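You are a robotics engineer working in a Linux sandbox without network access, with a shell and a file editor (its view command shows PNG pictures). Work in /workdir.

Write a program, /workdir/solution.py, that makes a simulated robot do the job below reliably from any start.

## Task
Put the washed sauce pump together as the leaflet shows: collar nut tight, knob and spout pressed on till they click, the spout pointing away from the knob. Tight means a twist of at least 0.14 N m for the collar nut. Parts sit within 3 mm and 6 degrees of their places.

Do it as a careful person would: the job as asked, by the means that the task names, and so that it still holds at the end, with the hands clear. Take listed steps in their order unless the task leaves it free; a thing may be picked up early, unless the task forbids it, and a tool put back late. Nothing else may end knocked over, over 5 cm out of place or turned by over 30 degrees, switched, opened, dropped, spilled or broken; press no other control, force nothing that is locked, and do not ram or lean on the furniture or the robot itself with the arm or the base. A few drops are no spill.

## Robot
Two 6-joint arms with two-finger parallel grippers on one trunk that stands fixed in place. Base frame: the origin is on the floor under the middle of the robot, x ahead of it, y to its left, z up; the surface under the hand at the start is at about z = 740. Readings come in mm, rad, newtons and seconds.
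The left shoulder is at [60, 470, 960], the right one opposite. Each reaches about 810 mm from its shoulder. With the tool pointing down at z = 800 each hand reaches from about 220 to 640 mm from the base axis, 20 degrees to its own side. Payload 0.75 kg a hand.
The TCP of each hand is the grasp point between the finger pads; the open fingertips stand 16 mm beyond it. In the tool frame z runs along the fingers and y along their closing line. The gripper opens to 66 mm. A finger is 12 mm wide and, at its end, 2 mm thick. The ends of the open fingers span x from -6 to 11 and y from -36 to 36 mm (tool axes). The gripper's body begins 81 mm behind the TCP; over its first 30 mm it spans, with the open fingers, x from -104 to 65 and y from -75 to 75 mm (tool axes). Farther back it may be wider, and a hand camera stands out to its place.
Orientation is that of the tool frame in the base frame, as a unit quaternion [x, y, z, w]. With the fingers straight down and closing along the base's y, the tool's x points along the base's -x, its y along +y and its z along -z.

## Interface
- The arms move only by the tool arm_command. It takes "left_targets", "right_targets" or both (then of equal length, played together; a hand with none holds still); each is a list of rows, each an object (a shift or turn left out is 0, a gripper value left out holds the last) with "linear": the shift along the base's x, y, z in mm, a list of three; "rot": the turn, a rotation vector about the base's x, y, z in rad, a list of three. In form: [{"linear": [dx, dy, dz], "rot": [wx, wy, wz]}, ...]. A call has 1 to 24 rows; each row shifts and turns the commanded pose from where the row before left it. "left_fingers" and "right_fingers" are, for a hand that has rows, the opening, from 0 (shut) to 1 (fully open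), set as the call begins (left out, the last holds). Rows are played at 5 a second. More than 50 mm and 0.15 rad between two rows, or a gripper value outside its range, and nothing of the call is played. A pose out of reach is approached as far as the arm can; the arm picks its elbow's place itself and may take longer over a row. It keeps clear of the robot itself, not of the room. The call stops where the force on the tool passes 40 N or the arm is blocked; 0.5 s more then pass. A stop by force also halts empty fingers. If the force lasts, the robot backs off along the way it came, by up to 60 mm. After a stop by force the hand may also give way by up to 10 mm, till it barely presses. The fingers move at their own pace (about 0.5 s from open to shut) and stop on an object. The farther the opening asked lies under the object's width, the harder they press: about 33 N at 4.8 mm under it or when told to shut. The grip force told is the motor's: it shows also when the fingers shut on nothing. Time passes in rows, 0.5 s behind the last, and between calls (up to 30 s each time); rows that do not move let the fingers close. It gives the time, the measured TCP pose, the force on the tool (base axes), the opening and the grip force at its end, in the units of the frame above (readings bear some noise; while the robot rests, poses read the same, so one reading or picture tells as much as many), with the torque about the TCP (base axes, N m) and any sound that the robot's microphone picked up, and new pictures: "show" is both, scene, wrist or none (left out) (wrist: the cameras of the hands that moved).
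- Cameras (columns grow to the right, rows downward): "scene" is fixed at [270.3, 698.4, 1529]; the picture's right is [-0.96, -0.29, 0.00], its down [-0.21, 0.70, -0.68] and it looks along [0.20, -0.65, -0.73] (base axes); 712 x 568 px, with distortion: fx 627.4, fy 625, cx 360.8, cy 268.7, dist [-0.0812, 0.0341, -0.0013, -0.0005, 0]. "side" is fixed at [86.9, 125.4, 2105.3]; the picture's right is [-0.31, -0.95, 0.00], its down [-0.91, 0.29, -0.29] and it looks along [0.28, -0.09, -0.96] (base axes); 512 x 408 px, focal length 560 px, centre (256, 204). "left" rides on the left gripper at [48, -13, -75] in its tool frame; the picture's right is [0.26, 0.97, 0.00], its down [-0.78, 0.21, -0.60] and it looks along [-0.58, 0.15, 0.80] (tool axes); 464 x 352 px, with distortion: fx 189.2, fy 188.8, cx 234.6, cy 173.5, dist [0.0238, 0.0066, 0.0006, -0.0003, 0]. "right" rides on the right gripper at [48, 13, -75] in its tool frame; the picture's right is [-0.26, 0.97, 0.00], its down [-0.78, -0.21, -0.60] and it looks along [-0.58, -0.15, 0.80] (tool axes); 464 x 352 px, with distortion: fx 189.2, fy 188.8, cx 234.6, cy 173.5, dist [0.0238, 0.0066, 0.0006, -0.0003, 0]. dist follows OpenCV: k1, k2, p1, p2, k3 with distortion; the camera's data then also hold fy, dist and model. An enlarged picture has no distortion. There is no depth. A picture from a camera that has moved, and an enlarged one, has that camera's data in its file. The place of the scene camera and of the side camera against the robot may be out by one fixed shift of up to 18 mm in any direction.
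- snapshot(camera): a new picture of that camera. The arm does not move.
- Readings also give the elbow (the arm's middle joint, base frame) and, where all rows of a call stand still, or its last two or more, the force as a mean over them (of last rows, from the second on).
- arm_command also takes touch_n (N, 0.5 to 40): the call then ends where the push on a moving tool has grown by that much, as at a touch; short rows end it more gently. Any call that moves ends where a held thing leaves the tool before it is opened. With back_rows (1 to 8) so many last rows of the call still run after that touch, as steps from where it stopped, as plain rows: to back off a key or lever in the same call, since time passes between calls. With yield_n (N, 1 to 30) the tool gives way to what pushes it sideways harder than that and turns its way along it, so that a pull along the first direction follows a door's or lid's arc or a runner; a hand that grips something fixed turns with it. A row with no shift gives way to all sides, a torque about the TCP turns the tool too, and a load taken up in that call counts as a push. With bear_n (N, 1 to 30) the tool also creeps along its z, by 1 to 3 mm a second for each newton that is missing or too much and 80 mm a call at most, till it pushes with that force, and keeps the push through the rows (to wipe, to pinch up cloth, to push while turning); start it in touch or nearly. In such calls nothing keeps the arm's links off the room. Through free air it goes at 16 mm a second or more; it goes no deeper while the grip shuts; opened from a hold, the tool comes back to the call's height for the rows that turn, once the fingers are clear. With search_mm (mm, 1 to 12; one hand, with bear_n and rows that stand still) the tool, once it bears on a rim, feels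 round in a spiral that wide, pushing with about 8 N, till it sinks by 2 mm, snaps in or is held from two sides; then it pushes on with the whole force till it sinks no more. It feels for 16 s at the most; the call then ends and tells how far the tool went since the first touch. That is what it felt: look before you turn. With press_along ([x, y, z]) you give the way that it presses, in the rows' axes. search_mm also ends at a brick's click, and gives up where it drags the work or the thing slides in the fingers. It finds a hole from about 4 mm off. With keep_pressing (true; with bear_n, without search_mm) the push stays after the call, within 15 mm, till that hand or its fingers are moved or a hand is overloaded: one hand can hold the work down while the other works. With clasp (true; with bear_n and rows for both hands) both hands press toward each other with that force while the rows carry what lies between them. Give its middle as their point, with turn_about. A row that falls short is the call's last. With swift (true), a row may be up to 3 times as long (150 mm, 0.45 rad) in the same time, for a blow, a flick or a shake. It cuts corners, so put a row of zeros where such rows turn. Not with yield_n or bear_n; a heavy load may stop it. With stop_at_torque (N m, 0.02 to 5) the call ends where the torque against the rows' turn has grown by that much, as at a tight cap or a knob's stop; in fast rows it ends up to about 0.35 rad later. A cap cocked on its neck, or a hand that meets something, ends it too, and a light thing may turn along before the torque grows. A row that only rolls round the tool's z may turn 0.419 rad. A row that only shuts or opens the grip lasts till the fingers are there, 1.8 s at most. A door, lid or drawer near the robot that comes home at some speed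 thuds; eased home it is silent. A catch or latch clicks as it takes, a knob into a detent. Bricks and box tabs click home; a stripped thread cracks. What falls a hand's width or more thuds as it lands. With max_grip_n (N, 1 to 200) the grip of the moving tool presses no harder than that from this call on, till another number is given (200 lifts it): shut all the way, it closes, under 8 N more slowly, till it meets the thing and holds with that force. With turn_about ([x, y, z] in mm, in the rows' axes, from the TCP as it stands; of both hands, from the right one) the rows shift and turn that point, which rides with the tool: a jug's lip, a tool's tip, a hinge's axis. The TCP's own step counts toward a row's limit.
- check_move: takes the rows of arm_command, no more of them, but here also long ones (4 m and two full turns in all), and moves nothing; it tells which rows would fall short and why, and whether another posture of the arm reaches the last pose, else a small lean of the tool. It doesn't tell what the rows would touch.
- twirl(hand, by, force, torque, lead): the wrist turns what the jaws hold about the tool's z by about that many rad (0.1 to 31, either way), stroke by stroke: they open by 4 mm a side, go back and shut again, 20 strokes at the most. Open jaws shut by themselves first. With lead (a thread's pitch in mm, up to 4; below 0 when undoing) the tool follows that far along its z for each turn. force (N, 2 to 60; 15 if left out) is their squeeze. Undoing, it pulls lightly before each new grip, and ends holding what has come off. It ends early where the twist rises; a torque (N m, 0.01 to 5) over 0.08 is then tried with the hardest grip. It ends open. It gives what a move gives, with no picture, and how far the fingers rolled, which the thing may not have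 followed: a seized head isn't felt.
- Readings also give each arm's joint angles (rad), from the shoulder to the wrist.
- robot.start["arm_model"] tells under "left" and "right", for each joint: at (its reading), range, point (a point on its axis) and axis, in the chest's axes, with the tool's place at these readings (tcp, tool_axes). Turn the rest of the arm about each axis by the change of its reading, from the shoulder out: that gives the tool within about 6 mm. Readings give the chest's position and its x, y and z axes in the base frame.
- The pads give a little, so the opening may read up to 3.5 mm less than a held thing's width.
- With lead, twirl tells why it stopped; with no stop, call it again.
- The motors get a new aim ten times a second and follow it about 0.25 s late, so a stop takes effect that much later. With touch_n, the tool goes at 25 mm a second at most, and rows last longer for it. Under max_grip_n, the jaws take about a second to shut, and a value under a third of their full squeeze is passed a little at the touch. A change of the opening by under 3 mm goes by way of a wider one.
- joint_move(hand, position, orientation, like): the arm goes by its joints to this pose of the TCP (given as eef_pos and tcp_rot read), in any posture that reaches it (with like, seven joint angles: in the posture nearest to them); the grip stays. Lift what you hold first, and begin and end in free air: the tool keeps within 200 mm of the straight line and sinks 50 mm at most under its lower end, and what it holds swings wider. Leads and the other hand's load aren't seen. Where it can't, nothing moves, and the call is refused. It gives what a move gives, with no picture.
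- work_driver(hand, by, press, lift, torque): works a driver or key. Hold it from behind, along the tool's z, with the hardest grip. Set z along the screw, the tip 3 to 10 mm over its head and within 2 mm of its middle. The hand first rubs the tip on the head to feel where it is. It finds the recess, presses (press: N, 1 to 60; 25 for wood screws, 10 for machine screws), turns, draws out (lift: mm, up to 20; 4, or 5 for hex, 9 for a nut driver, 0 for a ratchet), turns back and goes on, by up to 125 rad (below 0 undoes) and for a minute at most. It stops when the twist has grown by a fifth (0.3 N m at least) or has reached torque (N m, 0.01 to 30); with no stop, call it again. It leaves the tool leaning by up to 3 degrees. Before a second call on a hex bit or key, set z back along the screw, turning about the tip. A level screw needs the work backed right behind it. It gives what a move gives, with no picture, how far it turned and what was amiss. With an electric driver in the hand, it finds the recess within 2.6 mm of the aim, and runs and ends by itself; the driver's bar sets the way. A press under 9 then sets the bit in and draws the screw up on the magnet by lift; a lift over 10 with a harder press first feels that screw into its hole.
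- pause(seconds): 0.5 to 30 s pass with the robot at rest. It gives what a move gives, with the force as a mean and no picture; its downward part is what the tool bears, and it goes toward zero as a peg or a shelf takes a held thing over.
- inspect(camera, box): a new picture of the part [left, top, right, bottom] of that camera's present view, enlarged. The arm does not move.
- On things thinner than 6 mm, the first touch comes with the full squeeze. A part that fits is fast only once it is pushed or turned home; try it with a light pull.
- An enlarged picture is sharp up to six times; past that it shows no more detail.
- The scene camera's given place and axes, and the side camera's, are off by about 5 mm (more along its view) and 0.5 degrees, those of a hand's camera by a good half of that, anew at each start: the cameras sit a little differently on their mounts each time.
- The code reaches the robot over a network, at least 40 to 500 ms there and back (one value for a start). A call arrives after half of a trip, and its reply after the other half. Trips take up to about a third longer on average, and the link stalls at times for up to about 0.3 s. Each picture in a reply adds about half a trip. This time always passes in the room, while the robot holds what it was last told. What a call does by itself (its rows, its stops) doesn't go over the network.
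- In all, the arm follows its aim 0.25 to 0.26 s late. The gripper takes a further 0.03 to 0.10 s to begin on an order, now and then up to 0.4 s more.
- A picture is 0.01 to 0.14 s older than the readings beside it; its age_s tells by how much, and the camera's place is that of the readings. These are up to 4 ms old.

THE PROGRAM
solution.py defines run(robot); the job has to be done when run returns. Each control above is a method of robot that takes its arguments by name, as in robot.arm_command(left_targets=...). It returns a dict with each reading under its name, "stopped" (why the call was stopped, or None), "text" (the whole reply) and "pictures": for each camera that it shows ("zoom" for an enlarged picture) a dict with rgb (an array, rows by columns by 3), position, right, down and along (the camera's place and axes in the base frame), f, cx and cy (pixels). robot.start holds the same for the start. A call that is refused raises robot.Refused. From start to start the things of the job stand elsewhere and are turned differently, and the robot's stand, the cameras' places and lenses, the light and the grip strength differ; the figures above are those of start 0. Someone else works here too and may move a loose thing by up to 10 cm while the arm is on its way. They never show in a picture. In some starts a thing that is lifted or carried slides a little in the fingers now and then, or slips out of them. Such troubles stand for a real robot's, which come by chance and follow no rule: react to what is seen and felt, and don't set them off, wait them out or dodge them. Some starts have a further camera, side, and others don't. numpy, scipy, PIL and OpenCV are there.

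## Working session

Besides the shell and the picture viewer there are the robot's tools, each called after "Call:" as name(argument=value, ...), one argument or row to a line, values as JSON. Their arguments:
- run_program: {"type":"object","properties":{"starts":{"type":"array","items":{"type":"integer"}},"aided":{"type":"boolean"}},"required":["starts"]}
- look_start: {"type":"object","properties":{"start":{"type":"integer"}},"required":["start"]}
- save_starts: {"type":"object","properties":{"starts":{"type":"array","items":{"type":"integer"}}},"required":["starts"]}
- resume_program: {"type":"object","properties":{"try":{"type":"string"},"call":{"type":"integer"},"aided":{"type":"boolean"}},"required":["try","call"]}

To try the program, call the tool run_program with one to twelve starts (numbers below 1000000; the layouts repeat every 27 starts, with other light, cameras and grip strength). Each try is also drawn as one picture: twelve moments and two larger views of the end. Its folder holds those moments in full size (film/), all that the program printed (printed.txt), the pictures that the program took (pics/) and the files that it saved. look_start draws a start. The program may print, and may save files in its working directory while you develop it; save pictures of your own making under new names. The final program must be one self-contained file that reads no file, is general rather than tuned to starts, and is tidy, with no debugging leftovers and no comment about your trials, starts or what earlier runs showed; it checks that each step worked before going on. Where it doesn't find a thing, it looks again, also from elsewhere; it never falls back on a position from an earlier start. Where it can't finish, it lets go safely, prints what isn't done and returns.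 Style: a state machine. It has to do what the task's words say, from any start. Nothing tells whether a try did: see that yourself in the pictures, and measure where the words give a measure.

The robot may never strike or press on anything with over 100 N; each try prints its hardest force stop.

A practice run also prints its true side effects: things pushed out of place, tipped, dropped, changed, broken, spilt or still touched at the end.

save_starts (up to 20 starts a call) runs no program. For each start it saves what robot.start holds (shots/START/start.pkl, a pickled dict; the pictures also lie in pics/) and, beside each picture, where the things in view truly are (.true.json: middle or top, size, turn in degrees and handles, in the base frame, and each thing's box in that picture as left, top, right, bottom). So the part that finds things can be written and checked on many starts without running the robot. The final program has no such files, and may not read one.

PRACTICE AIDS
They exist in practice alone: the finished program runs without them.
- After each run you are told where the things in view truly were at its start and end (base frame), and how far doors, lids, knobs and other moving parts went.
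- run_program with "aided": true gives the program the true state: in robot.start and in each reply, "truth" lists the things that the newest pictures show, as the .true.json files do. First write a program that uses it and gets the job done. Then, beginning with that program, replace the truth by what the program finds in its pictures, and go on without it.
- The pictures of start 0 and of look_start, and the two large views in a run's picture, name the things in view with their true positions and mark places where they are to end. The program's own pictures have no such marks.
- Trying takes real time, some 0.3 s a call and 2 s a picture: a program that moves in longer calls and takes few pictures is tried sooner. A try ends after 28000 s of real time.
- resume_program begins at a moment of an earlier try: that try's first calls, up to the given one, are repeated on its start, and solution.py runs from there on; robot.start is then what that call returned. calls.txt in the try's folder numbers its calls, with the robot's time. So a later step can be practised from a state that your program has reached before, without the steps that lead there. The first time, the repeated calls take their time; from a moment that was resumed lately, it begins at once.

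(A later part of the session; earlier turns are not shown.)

```bash
cd /workdir; cat src/j_job.py
```

```text
# ---------------------------------------------------------------- the job, as a state machine

Step = collections.namedtuple("Step", "part place seat")
MOST_TROUBLES, MOST_STATES, MOST_TUGS = 9, 120, 5
# Where on the board the hands look, from how high, and what evidence from how many views spares them that.
OUTLOOKS = (-20, 150, 320, 0.6, 1.2), (130, 60, 240, 0.5, 0), (-130, 270, 260, 0.45, 0), (110, 280, 260, 0, 0)


def leaflet_steps(s):
    """The leaflet's steps: each part, where it is let go, and where it then sits on that place's base."""
    barrel, outlet, tip = np.array([BARREL_X, 0, MOUTH]), np.array([OUTLET_X, 0, MOUTH]), 94 * Z

    def step(part, base, at, heights, seat, first=(), play=6.5):
        stages = [*first, *[(base, at, height) for height in heights]]
        return Step(part, Place(base, stages, play=play, pressed=part in (s.knob, s.spout)), shift(at + seat * Z))

    return [step(s.body, s.jar, JAR_FLOOR * Z, (22, -1), 0, [(s.jar, JAR_RIM * Z, 8)]),
            step(s.lid, s.body, (JAR_RIM - JAR_FLOOR - LID_SKIRT) * Z, (31, -2), 0, play=14),
            step(s.balls[0], s.body, barrel, (13, 11), -88),
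            step(s.balls[1], s.body, outlet, (13, 11), -34),
            step(s.spring, s.body, barrel, (6, -18), -86, play=9),
            step(s.plunger, s.body, barrel, (6, -33), -41, play=15),
            step(s.nut, s.body, barrel, (6, -14), -12, [(s.plunger, tip, 4), (s.plunger, tip, -17)]),
            *[step(ring, s.plunger, tip, (6, -24), seat, play=12) for ring, seat in zip(s.rings, (-47, -35))],
            step(s.knob, s.plunger, tip, (6, -12), -12, play=9),
            step(s.spout, s.body, outlet, (6, -18), -18, play=9)]


class Job:
    """Each state does its work and gives the next state. Whatever goes wrong leads to recover."""

    def __init__(self, robot):
        pictures = robot.start["pictures"]
        self.cameras = [Camera(robot, name, Thing(None, told_pose(pictures[name])))
                        for name in ("scene", "side") if name in pictures]
        self.arms = [Worker(robot, name, self.cameras[0].eye.T[:3, 3]) for name in ("left", "right")]
        self.arms[0].mate, self.arms[1].mate = self.arms[::-1]
        self.scene = self.views = self.steps = self.route = self.pick = self.arm = self.place = self.twin = self.stroke = None
        self.troubles, self.states, self.fumbles, self.tugs, self.turned, self.twists = [], 0, 0, [], 0, []
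        self.state = self.survey

    @property
    def part(self):
        return self.steps[0].part

    @property
    def spent(self):
        return len(self.troubles) >= MOST_TROUBLES or self.states >= MOST_STATES

    def advance(self):
        self.states += 1
        try:
            self.state = self.state()
        except Exception as trouble:
            self.troubles.append(trouble)
            self.state = self.recover if len(self.troubles) < MOST_TROUBLES + 3 else self.finish

    def use(self, arm):
        """Parks all arms but this one."""
        for other in self.arms:
            if other is not arm:
                other.park()
        self.arm = arm

    def survey(self):
        """Looks the table over with the fixed cameras."""
        self.use(None)
        table = grid((250, 760), (-480, 480), (TABLE, TABLE + 60))
        self.views = [camera.mosaic(table, 0.8, []) for camera in self.cameras]
        if not self.scene:
            self.scene = self.arms[0].scene = self.arms[1].scene = Scene(self.views)
            self.scene.find_leaflet(self.views)
            self.steps = leaflet_steps(self.scene)
        return self.search

    def search(self):
        """Finds the parts. As long as one is missing or in doubt, the hands look from further places."""
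        scene, views, self.views = self.scene, self.views, None
        found = scene.review(views)
        for x, y, height, enough, often in OUTLOOKS:
            wanted = [found[self.part]] if self.troubles else found.values()
            if scene.jar.local is not None and all(score > enough and shown > often for score, shown in wanted):
                break
            for arm in self.arms:
                self.use(arm)
                views.append(arm.overview(apply(scene.board.T, np.array([x, -arm.side * y, 0])), height))
            found = scene.review(views)
        if self.part.local is None and self.place is self.steps[0].place:
            return self.check
        for part in scene.jar, self.part:
            if part.local is None:
                raise Trouble(f"the {part.name} is nowhere to be seen")
        return self.make_room

    def make_room(self):
        """Sees whether the jar stands in the way of a part."""
        scene = self.scene
        if not scene.body.rides(scene.jar) and scene.jar.T[1, 0] > 0:
            scene.jar.T = scene.jar.T @ about(2, np.pi)
        if len(self.tugs) < MOST_TUGS and (tug := best_tug(scene, self.arms, self.steps)):
            self.tugs.append(tug)
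            return self.tug
        return self.plan

    def tug(self):
        """Slides the jar along the board."""
        handle, pick, way = self.tugs[-1]
        arm, jar = pick.arm, self.scene.jar
        self.use(arm)
        arm.go_to_pump(backed(handle.T @ pick.grasp, FAR), pick.width + 16)
        arm.take_hold(handle, pick)
        jar.T = shift(way) @ jar.T
        arm.drag(way)
        arm.grip(pick.width + 16)
        arm.back_off()
        return self.survey

    def plan(self):
        """Chooses the hand and the grasp for the next part."""
        scene = self.scene
        if self.spent:
            return self.finish
        if self.part.local is None:
            return self.survey
        if self.stroke:
            return self.screw
        self.route = Route(scene, self.arms, self.part, self.steps[0].place, self.perches())
        self.pick = self.route.first()
        if self.pick.cost > HOPELESS:
            self.part.lose()
            raise Trouble(f"neither hand can get at the {self.part.name}")
        return self.approach

    def perches(self):
        """Places on the outlet where a part can wait to be taken anew."""
        body, outlet, top = self.scene.body, np.array([OUTLET_X, 0, MOUTH]), self.part.shape.high[2]
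        if self.part.shape is SPOUT:
            stages = [(body, outlet, 6), (body, outlet, -12)]
            return [Place(body, stages, yaw) for yaw in about(2, np.r_[-120:0:30, 30:121:30] * DEG)]
        if self.part.shape in (KNOB, NUT):
            return [Place(body, [(body, outlet, top + 7), (body, outlet, top)], about(0, np.pi))]
        return []

    def approach(self):
        """Takes the hand near the part and has a close look at it."""
        scene, part, pick = self.scene, self.part, self.pick
        self.use(pick.arm)
        H, was = part.T @ pick.twin @ pick.grasp, part.middle
        if part.parent:
            self.arm.go_to_pump(backed(H, FAR), pick.width + 16)
            return self.take
        view = self.arm.travel(backed(H, FAR), pick.width + 16)
        if scene.fit_closely(self.arm.look_at(part, border=18), part) < 0.4:
            part.lose()
            if not scene.find([view], part, was, 0.55):
                raise Trouble(f"the {part.name} is not where it was")
            return self.plan
        self.pick = pick = self.route.first(self.arm)
        change = step_to(self.arm.hand.T, backed(part.T @ pick.twin @ pick.grasp, FAR))
        if pick.cost > HOPELESS or self.spent:
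            return self.plan
        return self.take if pick.arm is self.arm and norm(change[:3]) < 30 and norm(change[3:]) < 0.4 else self.approach

    def take(self):
        self.place, self.fumbles = None, 0
        self.arm.grab(self.part, self.pick)
        self.part.not_at.clear()
        return self.carry

    def carry(self):
        """Takes the part over the place where it is to go next."""
        arm, scene = self.arm, self.scene
        self.place, self.twin = self.route.next_place(arm, aside=self.fumbles > 1 or self.spent)
        above = shift(20 * Z) @ self.place.pose(0) @ self.twin @ inv(self.part.local)
        if norm((above - arm.hand.T)[:2, 3]) > 40:
            self.use(arm)
        arm.see_held(arm.travel(above), 0.6)
        if self.place.base is not scene.board:
            arm.mate.watch(self.place.point(0))
            arm.gauge(*self.place.stages[0][:2], 4)
        miss = step_to(self.part.T, self.place.pose(0) @ self.twin)
        return self.carry if (norm(miss[:2]) > 20 or norm(miss[3:]) > 0.2) and not self.spent else self.put

    def put(self):
        """Lines the part up, lowers it, presses it home where it has to click, and lets go."""
        arm, place, on_board = self.arm, self.place, self.place.base is self.scene.board
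        for stage in range(len(place.stages) - 1):
            if on_board:
                arm.settle(place.pose(stage) @ self.twin @ inv(self.part.local), 8 * Z, 3, 2)
            else:
                arm.line_up(place, stage, self.twin)
        arm.lower(place, self.twin)
        if place.pressed:
            arm.press()
        arm.let_go(None if on_board else place.base)
        self.part.T = place.pose(-1)
        arm.back_off()
        return self.check if place is self.steps[0].place else self.plan

    def both_views(self, part):
        """Close views of a part of the pump from both hands."""
        for arm in self.arms:
            if norm(arm.hand.T[:3, 3] - part.middle) > 190:
                arm.watch(part.middle)
        return [arm.view_of_pump(part, border=30) for arm in self.arms]

    def check(self):
        """Sees whether the part sits in its place."""
        arm, (part, place, seat) = self.arm, self.steps[0]
        part.parent, part.local = place.base, seat
        if part.shape in (BALL, SPRING):
            sits = self.scene.lies_inside(arm.look_into(place.point(0)), part, place.point(0))
        else:
            sits = self.scene.sits(self.both_views(part), part, seat)
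        if place.pressed and (sits := arm.clicked):
            part.parent, part.local = place.base, seat
        if not sits:
            raise Trouble(f"the {part.name} doesn't sit in its place")
        return self.screw if part.shape is NUT else self.next_step

    def screw(self):
        """Takes the hand that can best turn the nut to it."""
        scene, nut = self.scene, self.part
        arm, *self.stroke = best_stroke(scene, self.arms, nut, scene.body.T @ shift((BARREL_X, 0, NUT_HOME)))
        self.use(arm)
        arm.go_to_pump(backed(self.nut_axis() @ self.stroke[0], FAR), 62)
        arm.glide(backed(self.nut_axis() @ self.stroke[0], NEAR))
        return self.turn_nut

    def nut_axis(self):
        return pose(self.scene.body.T[:3, :3], self.scene.nut.T[:3, 3])

    def turn_nut(self):
        """One stroke: grips the nut, turns it as far as the hand goes or till it is tight, and opens."""
        arm, nut, (grasp, stroke) = self.arm, self.part, self.stroke
        if not arm.see_pump(arm.look_at(nut, border=30), 0.8):
            raise Trouble("the pump is not where it was")
        axis, turned, tight = self.nut_axis(), 0, False
        arm.settle(axis @ grasp, -8 * (axis @ grasp)[:3, 2], 1.5, 3)
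        arm.grip(0, 20)
        if abs(arm.width - 44) > 4:
            raise Trouble(f"the fingers shut to {arm.width:.0f} mm on the collar nut")
        arm.exerts[2] = -3
        while turned < stroke - 1e-3 and not tight:
            left = min(2.7 * 2 * np.pi - self.turned, (nut.local[2, 3] - NUT_HOME - 1.5) / THREAD * 2 * np.pi)
            step = min(np.clip(left, 8 * DEG, 60 * DEG), stroke - turned)
            arm.swing(axis, grasp, -turned, -turned - step, free=False)
            turned, self.turned = turned + step, self.turned + step
            nut.local = shift(-step / (2 * np.pi) * THREAD * Z) @ nut.local
            self.twists.append(arm.torque[2])
            tight = left < 60 * DEG and self.is_tight(axis)
        arm.exerts[2] = 0
        arm.glide(arm.hand.T, free=False)
        arm.grip(62)
        if not tight and self.turned < 6 * 2 * np.pi:
            arm.swing(axis, grasp, -turned, 0)
            return self.turn_nut
        arm.back_off()
        return self.check_nut

    def is_tight(self, axis):
        """Whether the twist has risen well past what is asked, or far enough to take the jar along."""
        rise = np.array(self.twists[-2:]) - np.quantile(self.twists, 0.4)
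        if rise[-1] > 0.1:
            self.arm.see_pump(self.arm.orient(), 2)
        dragged = -step_to(axis, self.nut_axis())[5] / DEG
        return rise.min() > 0.24 or (rise[-1] > 0.17 and dragged > 4) or dragged > 10

    def check_nut(self):
        arm, nut = self.arm, self.part
        arm.see_pump(arm.orient(), 2)
        views = self.both_views(nut)
        if self.turned >= 6 * 2 * np.pi or not self.scene.sits(views, nut, shift((BARREL_X, 0, NUT_HOME))):
            self.stroke, self.turned, self.twists = None, 0, []
            raise Trouble("the collar nut doesn't go home")
        return self.next_step

    def next_step(self):
        self.steps.pop(0).part.seated = True
        self.troubles, self.states, self.stroke = [], 0, None
        for arm in self.arms:
            arm.clicked = False
        return self.make_room if self.steps else self.finish

    def recover(self):
        """Gets the hand clear, with the part if it still has it, and goes on from what is then seen."""
        arm = self.arm
        if arm and not arm.parked:
            self.fumbles, arm.exerts = self.fumbles + 1, np.zeros(6)
            if arm.holds and self.fumbles < 4:
                below = (self.place.pose(0) @ self.twin - self.part.T)[2, 3] if self.place else -15
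                arm.glide(shift(np.clip(below + 15, 0, 110) * Z) @ arm.hand.T, free=False)
                return self.carry
            part, goal = arm.held, self.steps[0].place
            if part or arm.reply[arm.name + "_grasp_force"] > 3:
                arm.let_go()
            if part:
                part.local, over_goal = None, self.place is goal and norm((part.T - goal.pose(-1))[:2, 3]) < 15
            arm.back_off()
            if part and over_goal:
                return self.check
        return self.finish if self.spent else self.survey

    def finish(self):
        """Takes the hands clear and tells how far the job got."""
        for arm in self.arms:
                if arm.held:
                    arm.let_go()
                arm.park()
        if self.steps == []:
            print("The pump is put together.")
        else:
            left = ", ".join(step.part.name for step in self.steps) if self.steps else "all parts"
            print(f"Not fitted: {left}.", *(f"Last trouble: {trouble}." for trouble in self.troubles[-1:]))


def run(robot):
    job = Job(robot)
    while job.state:
        job.advance()
```

```bash
cd /workdir; cat src/i_hand.py src/g_scene.py
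```

```text
# ---------------------------------------------------------------- what an arm does by sight

AROUND = np.r_[np.eye(3), -np.eye(3)]


class Worker(Arm):
    """An arm that looks through the camera on its hand."""

    def __init__(self, robot, name, eye):
        super().__init__(robot, name)
        self.camera, self.scene, self.held, self.held_width = Camera(robot, name, self.eye), None, None, 0
        self.mate = self.post = None
        homes = [np.array([a, -0.9, 2.25, 0, 1.5, 0]) for a in (0.5, 0, -0.6, -1.2)]
        self.home, self.parked, self.knows_fingers = min(homes, key=lambda q: self.hides(q, eye)), False, False

    def hides(self, q, eye):
        """The share of the table that the arm hides from an eye."""
        shoulder, elbow, wrist, tool = (self.links.frames(q)[i][:3, 3] - eye for i in (1, 2, 3, 6))
        line = np.vstack([np.linspace(a, b, 7) for a, b in ((shoulder, elbow), (elbow, wrist), (wrist, tool))])
        ways = unit(grid(np.linspace(280, 710, 10), np.linspace(-420, 400, 16), [BOARD_TOP]) - eye)
        return (norm(np.cross(ways[:, None], line)) < [48] * 16 + [75, 85, 70, 45, 30]).any(1).mean()

    def gaps(self, points):
        """How far points are from this hand and its forearm."""
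        elbow, wrist = (T[:3, 3] for T in self.links.frames(self.q)[2:4])
        forearm = norm(points[:, None] - np.linspace(elbow, wrist, 8)).min(1) - 45
        return np.min([forearm] + [part.distance(points) for part in (self.hand, *self.fingers)], 0)

    def park(self):
        self.post = None
        if not self.parked:
            if self.scene:
                self.follow(way_between(self.scene, self, self.home))
            self.jump(self.home)
        self.parked = True

    def travel(self, H, opening=None):
        """Takes the hand to a pose and sees where it is; first to a place above, while that is in much doubt."""
        self.parked, self.post, q = False, None, self.links.joints(H)
        if np.trace(self.links.pose_doubt(q)[:3, :3]) > 12 ** 2:
            self.follow(way_between(self.scene, self, q + (0, -0.3, 0.2, 0, 0.1, 0)), opening=opening)
            self.orient()
        self.follow(way_between(self.scene, self, self.links.joints(H)), opening=opening)
        return self.orient()

    @property
    def screens(self):
        return self.fingers + self.scene.things + ([] if self.mate.parked else [self.mate.hand, *self.mate.fingers])

    def look_at(self, *things, points=(), border=12):
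        points = np.vstack([apply(t.T, t.shape.touch) for t in things] + list(points))
        return (self.post or self.camera).close_up((points[:, None] + border * AROUND).reshape(-1, 3), self.screens)

    def find_fingers(self, view):
        """Learns how the camera sits on the hand."""
        poses = hunt([view], self.fingers, self.eye, scatter(1500, 7, 0), 2)
        self.knows_fingers = best_fit([view], self.fingers, self.eye, poses, spread(3, 0.3), (5, 4, 3, 3)) > 0.5

    def orient(self):
        """Takes a wide picture and learns from it where the hand is."""
        view, board = self.camera.whole(self.screens), self.scene.board
        if not self.knows_fingers and not self.held:
            self.find_fingers(view)
        marks = [thing for thing in self.scene.things if thing not in (self.held, self.mate.held)]
        doubt, expected = self.links.pose_doubt(self.q), self.hand.T
        mm, degrees = np.sqrt(np.diag(doubt)).reshape(2, 3) / [[1], [DEG]]
        tries, cell = (8000, 6) if norm(degrees) > 3 else (1200, 3)
        steps = scatter(tries, np.minimum(2 * mm, 8), 2.7 * degrees)
        poses = [expected] + hunt([view], marks, self.hand, steps, cell, cell - 1)
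        if best_fit([view], marks, self.hand, poses, inv(doubt), (2 * cell, cell + 1, 4, 3)) < 0.3:
            self.hand.T = expected
            return view
        loose = {thing: thing.T for thing in marks if thing is not board and not thing.parent}
        free = {self.hand: inv(doubt), **{thing: spread((2.5, 2.5, 1), (1, 1, 1.5)) for thing in loose}}
        left = fit([view], marks, free, (5, 4, 3, 3), 250)[:6, :6]
        self.links.learn(self.q, self.hand.T, left)
        for thing, T in loose.items():
            thing.T = T
        return view

    def overview(self, target, height):
        """A sharp view of the table round a target, from as nearly above it as the arm allows."""
        toward, choices = unit((self.links.shoulder - target) * (0.5, 1, 0)), []
        for slant in 0.3, 0.55, 0.8, 1.1:
            cost, H = vantage(self.scene, self, target + height * (Z + slant * toward), target, 50)
            choices.append((cost + 12 * slant, H))
        self.travel(min(choices, key=lambda choice: choice[0])[1], 66)
        fingers = [Thing(finger.shape, finger.T, margin=finger.margin) for finger in self.fingers]
        view = self.camera.mosaic(target + 0.75 * height * ALL_ROUND[:, :3, 0], 0.9, fingers)
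        view.eye = Thing(None, view.eye.T)
        return view

    @property
    def holds(self):
        return self.held is not None and self.width > 0.3 * self.held_width

    @property
    def pads(self):
        return self.hand.T @ shift((3, 0, 9))

    def see_held(self, view, much=1.0):
        """Fits the held part, which may have slid and turned between the fingers."""
        part, share = self.held, 1

        def follow(mm, degrees, tries=500):
            return track([view], [part], part, self.pads, mm, degrees, tries), part.T

        if view.plain(part)[0] is view:
            share, T = follow(np.array([2, 0.6, 2]) * much, np.array([1.5, 5, 1.5]) * much)
        if share < 0.68:
            follow((6, 0.3, 6), (0.7, 22, 0.7), 8000)
            share, part.T = max((share + 0.06, T), follow((1.5, 0.6, 1.5), 2.5, 1000), key=lambda r: r[0])
        if share < 0.35 or not self.holds:
            raise Trouble(f"the {part.name} is not in the fingers as it should be")

    def see_pump(self, view, much=1.0):
        """Fits the jar with all that is in it, or else a watching eye to it. Gives False if it isn't where it was."""
        jar, pump = self.scene.jar, self.scene.pump
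        if sum(elbow_room(line.pixels()[0]) @ line.border for line in outlines([view], pump, 250)) < 15:
            return True
        mover = view.eye if view.eye.rides(jar) else jar
        was, top, results = mover.T, jar.T @ shift(JAR_RIM * Z), []
        level = turn(np.clip(swing(jar.T[:3, 2], Z), -0.005, 0.005) * (mover is jar), top[:3, 3])
        for wide in 1, 3:
            mover.T = level @ was
            mm, degrees = np.array([(2.5 * wide, 2.5 * wide, 1.5 * wide), (0.4, 0.4, 1.5 * wide)]) * much
            results.append((track([view], pump, mover, top, mm, degrees, 500 * wide ** 2) - 0.03 * wide, mover.T))
            if results[-1][0] > 0.57:
                break
        share, mover.T = max(results, key=lambda r: r[0])
        if share < 0.37:
            mover.T = was
            return False
        fit([view], pump, {mover: spread_at(mover.T, top, 1, 0.2), **self.scene.rattle()}, (5, 4, 3, 3), 300)
        return True

    def go_to_pump(self, H, opening):
        """Takes the hand to a pose near the pump, and finds the pump from there."""
        view = self.travel(H, opening)
        if not self.see_pump(view) and not self.scene.find_pump([view]):
            raise Trouble("the pump is not where it was")

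    def watch(self, target):
        """Takes up a post beside the pump. From there on, the camera's place is reckoned from the pump."""
        if not self.post:
            self.go_to_pump(lookout(self.scene, self, self.mate, target), 66)
            self.post = Camera(self.robot, self.name, Thing(None, inv(self.scene.jar.T) @ self.eye.T, self.scene.jar))
            self.view_of_pump(*self.scene.pump)

    def view_of_pump(self, *things, **window):
        """A close view of some of the pump, which is fitted to it."""
        view = self.look_at(*things, **window)
        if not self.see_pump(view, 0.6):
            self.post = None
            raise Trouble("the pump is not where it was")
        return view

    def gauge(self, thing, point, doubt):
        """Sees from both hands where the held part is against a point of the pump."""
        part, jar, things = self.held, self.scene.jar, self.scene.pump + [self.held]
        frame, near = shift(apply(thing.T, point)), apply(thing.T, point + 35 * AROUND)
        views = [self.look_at(part, points=near), self.mate.view_of_pump(part, points=near, border=8)]
        self.see_held(views[0], 0.4)
        track(views, things, jar, frame, doubt, np.array([0.15, 0.15, 0.4]) * doubt, int(700 * doubt))
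        free = {jar: spread_at(jar.T, frame, 1.5, (0.3, 0.3, 1)), views[1].eye: spread_at(views[1].eye.T, frame, 0.5, 0.1),
                part: spread_at(part.T, self.pads, (1.5, 0.7, 1.5), (1.5, 4, 1.5)), **self.scene.rattle()}
        fit(views, things, free, (7, 5, 4, 3), 300)

    def take_hold(self, part, pick):
        """Goes in from nearby and shuts the fingers on the part."""
        grasp = pick.twin @ pick.grasp
        back, opening = -8 * (part.T @ grasp)[:3, 2], best_opening(self.scene, part, part.T @ grasp, pick.width)
        if abs(opening - self.width) > 2:
            self.grip(opening)
        self.settle(backed(part.T @ grasp, NEAR), back, 2.5, 3.5)
        if part.rides(self.scene.jar):
            self.view_of_pump(part, border=30)
        elif track([self.look_at(part)], [part], part, shift(apply(part.T @ grasp, 8 * Z)), 1.5, 1) < 0.35:
            raise Trouble(f"the {part.name} is no longer in front of the hand")
        self.settle(part.T @ grasp, back, 1.6, 1.6)
        self.grip(0, part.squeeze)
        if not max(pick.width - 6, 0.5) < self.width < pick.width + 4:
            raise Trouble(f"the fingers shut to {self.width:.0f} mm on the {part.name}")

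    def grab(self, part, pick):
        """Takes hold of the part and lifts it."""
        self.take_hold(part, pick)
        grasp = pick.twin @ pick.grasp
        off = step_to(pose(), inv(self.hand.T) @ part.T @ grasp) * (1, 0, 1, 0, 1, 0 if part.shape is LID else 1)
        part.parent, part.local = self.hand, nudge(pose(), off) @ inv(pick.grasp if part.shape is BALL else grasp)
        self.held, self.held_width, self.exerts = part, self.width, np.r_[part.weight * Z, 0, 0, 0]
        self.glide(shift(45 * Z) @ self.hand.T)
        self.see_held(self.look_at(part))

    def line_up(self, place, stage, twin):
        """Brings the held part over its place by sight."""
        part = self.held
        for attempt in range(7):
            self.settle(place.pose(stage) @ twin @ inv(part.local), 8 * Z, 0.9 * part.slack, 2.5)
            self.gauge(*place.stages[stage][:2], 1.2)
            miss = step_to(part.T @ inv(twin), place.pose(stage))
            if norm(miss[:2]) < part.slack + 0.15 * attempt and norm(miss[3:]) < (2 + 0.4 * attempt) * DEG:
                return
            if norm(miss[3:]) > 12 * DEG:
                break
        raise Trouble(f"the {part.name} can't be lined up")

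    def lower(self, place, twin):
        """Takes the held part down to where it is let go. Where it catches on a rim, it is stirred till it slips over."""
        part, self.clicked = self.held, False
        goal = place.pose(-1) @ twin @ inv(part.local)
        rim = (place.pose(-2) - place.pose(-1))[2, 3] - 6

        def height():
            return (self.hand.T - goal)[2, 3]

        def stir(radii, heights):
            ways = about(2, np.arange(len(radii)))[:, :3, 0]
            self.glide(*[shift(r * way + z * Z) @ goal for r, way, z in zip(radii, ways, heights)], pace=6, free=False)

        def work_down(to):
            for radius in 2.5, 3.5, 5:
                if height() > to:
                    stir(radius * np.sin(np.linspace(0, np.pi, 22)), height() - np.linspace(-2, 7, 22))
            if height() > to:
                raise Trouble(f"the {part.name} doesn't go in")

        if rim > 8:
            stir(part.stir * np.r_[0, 0, 0, 0.3, 0.6, [1] * 6, 0.5, 0], rim - np.minimum(np.arange(13) - 1, 8))
            work_down(rim - 3)
        self.exerts = np.zeros(6)
        self.glide(goal, pace=4, free=False)
        work_down(place.play)

    def drag(self, way):
        """Pulls what the fingers hold so far along the table, aiming beyond by as much as the arm gives."""
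        goal, beyond = shift(way) @ self.hand.T, np.zeros(3)
        for _ in range(3):
            self.glide(shift(beyond) @ goal, pace=6, free=False)
            beyond = np.clip(beyond + (goal - self.hand.T)[:3, 3] * (1, 1, 0), -28, 28)
        self.glide(self.hand.T, free=False)

    def press(self):
        """Presses the held part down ever harder till it clicks. The fingers may be in the way: then they hold higher."""

        def push(force):
            self.exerts[2] = -force
            self.glide(shift((self.hand.T - H)[2, 3] * Z) @ H, free=False)

        for most in 24, 36, 45:
            H = self.hand.T
            with contextlib.suppress(Trouble):
                while not self.clicked and -self.exerts[2] < most and norm(self.force) < 34:
                    push(4 - self.exerts[2])
            push(-self.exerts[2] / 3)
            push(0)
            if self.clicked:
                return
            T = self.held.T
            self.grip(self.width + 8)
            self.settle(shift(2.5 * Z) @ H, 6 * Z, 1.5, 1)
            self.grip(0)
            self.held.T = T
        raise Trouble(f"the {self.held.name} doesn't click")

    def swing(self, axis, grasp, first, last, **options):
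        """Takes the hand round the z axis of a pose, from one angle to another."""
        angles = np.linspace(first, last, int(abs(last - first) / 0.13) + 2)[1:]
        self.glide(*(axis @ about(2, angles) @ grasp), pace=45, **options)

    def let_go(self, base=None):
        part, self.held, self.exerts = self.held, None, np.zeros(6)
        self.grip(best_opening(self.scene, part, self.hand.T, self.width + 1.5))
        if part:
            part.attach(base)

    def back_off(self):
        self.glide(backed(self.hand.T, NEAR), backed(self.hand.T, FAR), pace=15)

    def look_into(self, mouth):
        """A close view from above of the mouth of a tube."""
        if norm((self.eye.T[:3, 3] - mouth)[:2]) > 15:
            self.go_to_pump(vantage(self.scene, self, mouth + 130 * Z, mouth)[1], 40)
        view = self.look_at(points=[mouth], border=45)
        self.see_pump(view, 0.6)
        return view
# ---------------------------------------------------------------- finding things

FLAT = (50, 50, 0.3), (0.3, 0.3, 30)


def board_in(view):
    """The board's pose as one fixed view has it, or None."""
    r, g, b = cv2.blur(view.rgb, (5, 5)).transpose(2, 0, 1).astype(np.float32) + 3
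    green = np.float32((g > 1.2 * r) & (g > 1.13 * b))
    board, best = Thing(BOARD), 0.35
    cells = grid(np.arange(-400, 400, 4), np.arange(-700, 700, 4), [0]).reshape(200, 350, 3)
    for T in shift((500, 0, BOARD_TOP)) @ about(2, np.arange(-30, 31, 2) * DEG):
        seen = cv2.remap(green, view.project(apply(T, cells))[0].astype(np.float32), None, cv2.INTER_LINEAR)
        share = cv2.blur(cv2.blur(seen, (155, 71), borderType=cv2.BORDER_CONSTANT), (5, 5))
        if share.max() > best:
            best, board.T = share.max(), T @ shift(cells.reshape(-1, 3)[share.argmax()])
    if board.T is None:
        return None
    poses = hunt([view], [board], board, scatter(1500, (12, 12, 18), (0, 0, 2)), 3)
    return board.T if best_fit([view], [board], board, poses, spread(15, (0.7, 0.7, 3))) > 0.3 else None


class Scene:
    """What stands on the table, and how to find it. Its frame is the board's mean place in the fixed views."""

    def __init__(self, views):
        told = {view.eye: T for view in views if (T := board_in(view)) is not None}
        if not told:
            raise Trouble("the draining board is not in sight")
        middle = np.mean(list(told.values()), 0)
        self.board = Thing(BOARD, shift(np.r_[middle[:2, 3], BOARD_TOP]) @ about(2, heading(middle[:, 0])))
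        for eye, T in told.items():
            eye.T = self.board.T @ inv(T) @ eye.T
        self.leaflet, self.parts = Part("leaflet", LEAFLET, [0 * X]), make_parts()
        self.jar, self.lid, self.body, self.nut, self.knob, self.spout, self.plunger, self.spring = self.parts[:8]
        self.rings, self.balls = self.parts[8:10], self.parts[10:]

    @property
    def things(self):
        return [thing for thing in (self.board, self.leaflet, *self.parts) if thing.local is not None]

    @property
    def pump(self):
        return [thing for thing in self.things if thing.rides(self.jar)]

    def rattle(self):
        """How freely each part in the pump can move on what it rides on, from the bottom up."""
        parts = sorted(self.pump[1:], key=lambda part: sum(part.rides(other) for other in self.parts))
        return {part: spread((1, 1, 0.1 if part.seated else 1), (2, 2, 1) if part is self.plunger else (0.1, 0.1, 1))
                for part in parts}

    def spots(self):
        """Points all over the table, the board and the jar where a part may lie."""
        spots = apply(self.board.T, grid(np.arange(-225, 280, 3), np.arange(-450, 451, 3), [TABLE - BOARD_TOP]))
        for thing, height in (self.board, 0), (self.jar, JAR_RIM + 3 if self.lid.seated else JAR_FLOOR):
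            if thing.local is not None:
                spots[(abs(apply(inv(thing.T), spots)) < thing.shape.high)[:, :2].all(1), 2] = thing.T[2, 3] + height
        return spots

    def gaps(self, points, but=None):
        """How far points are from the table, the robot's trunk and the things."""
        gap = np.minimum(points[..., 2] - TABLE, np.maximum(*(points - TRUNK.high).T[::2]).T)
        for thing in self.things:
            if thing is not but:
                near = norm(points - thing.middle) < thing.shape.radius + 70
                near &= points[..., 2] < apply(thing.T, thing.shape.touch)[:, 2].max() + 70
                gap[near] = np.minimum(gap[near], thing.distance(points[near]))
        return gap

    def unknown(self, points):
        """How deep (0 to 1) points are in the low space beside the board, where other things may lie."""
        return ramp(abs(apply(inv(self.board.T), points)[..., 1]), 340, 420) * ramp(points[..., 2], 880, 800)

    def drop(self, part, way, most):
        """Slides a part along a way till it rests on something, if that is within so many mm."""
        points = apply(part.T, part.shape.touch)
        under = [t for t in self.things if t is not part and t.middle[2] < part.middle[2] + 12
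                 and t.distance(part.middle) < part.shape.radius + most and t in (self.board, self.lid)]
        above, below = -most, most
        while below - above > 0.4:
            t = (above + below) / 2
            moved = points + t * way
            free = min([moved[:, 2].min() - TABLE] + [thing.distance(moved).min() for thing in under]) > -0.3
            above, below = (t, below) if free else (above, t)
        if -most < above and below < most:
            part.T = shift(above * way) @ part.T
        return -most < above and below < most

    def fit_loose(self, views, part, T, mm=4):
        """Fits a part that lies near this pose, level or leaning on something, and gives the evidence for it."""
        part.T, results = T, []
        views = [view for view in views if view.frames(part.middle)]
        if not views:
            return 0
        scale = max(view.scale(part.middle) for view in views)
        main = max(views, key=lambda view: view.sees(apply(T, part.shape.touch[::10])).sum())
        sight = unit(part.middle - main.eye.T[:3, 3])
        for lean in 7, 0.5:
            if lean < 1:
                up = min((part.T[:3, :3] @ stand[2, :3] for stand in part.stands), key=lambda up: angle(up, Z))
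                part.T = turn(swing(up, Z), part.middle) @ part.T
            self.drop(part, sight, 22)
            steps = steps_at(part.T, shift(part.middle), scatter(400, (mm, mm, 0), (lean, lean, 6)))
            part.T, mm = hunt(views, [part], part, steps, max(3, round(scale)), 1)[0], 2
            for depth, reaches in (3, (6, 4)), (0.7, (3, 3)):
                known = spread_at(part.T, shift(part.middle), (3, 3, depth), (lean, lean, 8))
                fit(views, [part], {part: known}, [round(r * max(1, scale / 2)) for r in reaches], 200)
                free, rests = part.T, self.drop(part, sight, 8)
            aloft = abs(free - part.T)[2, 3] if rests else 0 if part.parent else 8
            part.T = free
            results.append((evidence(views, part)[0] - 0.005 * lean - 0.03 * max(aloft - 2, 0), part.T))
        score, part.T = max(results, key=lambda r: r[0])
        return score - 0.5 * any(t.distance(apply(part.T, part.shape.touch)).min() < -3 or norm(t.middle - part.middle) < 9
                                 for t in self.things[1:] if t is not part)

    def guesses(self, view, part, spots):
        """Likely poses of a part on these spots, level or leaning off an edge of the board."""
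        coarse, which = np.unique((spots[:, :2] // 12) @ (1, 1000), return_index=True, return_inverse=True)[1:]
        spots = spots[view.sees(spots[coarse] + 25 * Z)[which] & view.frames(spots)]
        ways = [(part.rests, spots)]
        for out in (X, -X, Y, -Y) * (part.shape is not BALL):
            at = apply(inv(self.board.T), spots)
            beyond = at @ out - abs(out) @ BOARD.high
            band = spots[(abs(beyond - 8) < 0.6 * part.shape.radius) & (abs(at) < BOARD.high + 30).all(1)]
            lean = turn(self.board.T[:3, :3] @ np.cross(Z, out) * min(17, 800 / part.shape.radius) * DEG)
            ways.append((lean @ part.rests, np.c_[band[:, :2], np.full(len(band), TABLE + 8)]))
        return distinct([f for rests, at in ways if len(at) for f in likely_poses(view, part.shape, rests, at)], 7)

    def fit_closely(self, view, part):
        """Fits a part in a close view, which also tells the ways round that look alike from afar."""
        results = [(self.fit_loose([view], part, part.T, 6), explained([view], part) + 2, part.T)]
        for flip in part.alike:
            results.append((self.fit_loose([view], part, results[0][2] @ flip, 5), explained([view], part), part.T))
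        score, _, part.T = max(results, key=lambda r: r[1] + 20 * r[0])
        return score

    def screen(self, views):
        for view in views:
            view.screens = [t for t in view.screens if not isinstance(t, Part) and t is not self.board] + self.things

    def find(self, views, part, near=None, least=0.42):
        """Looks for a part where it was, then anywhere or near a point. Gives the evidence; with none, it has no pose."""

        def weigh(T, bonus=0.0):
            score = self.fit_loose(views, part, T) - 0.3 * ramp(evidence(views, part)[1], 0.8, 0.1) * (not bonus)
            doubt = 0.2 * sum(norm(part.middle - point) < 20 for point in part.not_at)
            results.append((score + bonus - doubt, score - doubt, part.T))
            return max(result[0] for result in results)

        results = [(least, 0, None)]
        self.screen(views)
        if part.local is None or part.parent or weigh(part.T, 0.15) < 0.8:
            part.parent = part.local = None
            spots = self.spots()
            spots = spots if near is None else spots[norm((spots - near)[:, :2]) < 130]
            self.screen(views)
            for rank, poses in enumerate(itertools.zip_longest(*[self.guesses(view, part, spots) for view in views])):
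                if max(weigh(T) for T in poses if T is not None) > 0.85 - 0.06 * rank:
                    break
        _, score, part.local = max(results, key=lambda result: result[0])
        self.screen(views)
        return score

    def find_pump(self, views):
        """Looks for the jar, with all that is in it, round where it was. Gives whether it was found."""
        jar, was = self.jar, self.jar.T
        poses = [was] + hunt(views, self.pump, jar, scatter(16000, (125, 125, 0), (0, 0, 45)), 7, 8)
        if best_fit(views, self.pump, jar, poses, spread((20, 20, 2), (1, 1, 15)), (14, 9, 6, 4, 3)) < 0.45:
            jar.T = was
        return jar.T is not was

    def review(self, views):
        """Makes sure where the parts are that aren't fitted yet. Gives the evidence for each, and from how many views."""
        self.screen(views)
        if self.jar.local is None:
            self.find(views, self.jar)
        else:
            self.find_pump(views)
        scores = {part: 0 for part in self.parts[1:] if not part.seated}
        for part in 2 * list(scores):
            was = part.parent, part.local
            if part.parent and not self.find(views, part, self.jar.middle, 0.6):
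                (part.parent, part.local), scores[part] = was, 1
            elif scores[part] < 0.6 and (part.local is None or evidence(views, part)[1] > 0.5):
                scores[part] = self.find(views, part)
        return {part: (score, evidence(views, part)[1] if score else 0) for part, score in scores.items()}

    def sits(self, views, part, seat):
        """Whether a part is down on its seat. If not, it has the pose where it was seen, or none."""
        part.local, results = seat, []
        home = part.T
        for handicap, height, mm, degrees, tries in ((0, 0, (1, 1, 0.5), (0.5, 0.5, 2), 300), (0.08, 0, (1, 1, 2.5), 3, 800),
                                                     (0.13, 15, (4, 4, 9), 6, 5000)):
            part.T = shift(height * Z) @ home
            results.append((track(views, [part], part, shift(part.middle), mm, degrees, tries) - handicap, part.local))
            if results[-1][0] > 0.75:
                break
        share, part.local = max(results, key=lambda r: r[0])
        if share < 0.35:
            part.parent = part.local = None
            return False
        rise = apply(part.local - seat, part.shape.touch)[:, 2]
        if abs(rise.mean()) > 3 or abs(rise).max() > 5:
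            return False
        part.local = shift(np.r_[part.local[:2, 3], seat[2, 3]]) @ about(2, heading(part.local[:, 0]))
        return True

    def lies_inside(self, view, part, mouth):
        """Whether a view down a tube shows a ball in it, or shows that the spring has left its mouth free."""
        if part.shape is BALL:
            inside = view.colour_at("red", mouth + grid(*[np.arange(-8, 8.1, 0.5)] * 2, [0])).mean() > 0.05
        else:
            inside = support([view], [self.body]) > 0.4
        if not inside:
            part.parent = part.local = None
        return inside

    def find_leaflet(self, views):
        self.leaflet.T = self.board.T @ shift((270, 0, TABLE - BOARD_TOP))
        poses = hunt(views, [self.leaflet], self.leaflet, scatter(12000, (130, 200, 0), (0, 0, 30)), 10, 8)
        if best_fit(views, [self.leaflet], self.leaflet, poses, spread(*FLAT), (20, 12, 7, 4)) < 0.4:
            self.leaflet.local = None
```

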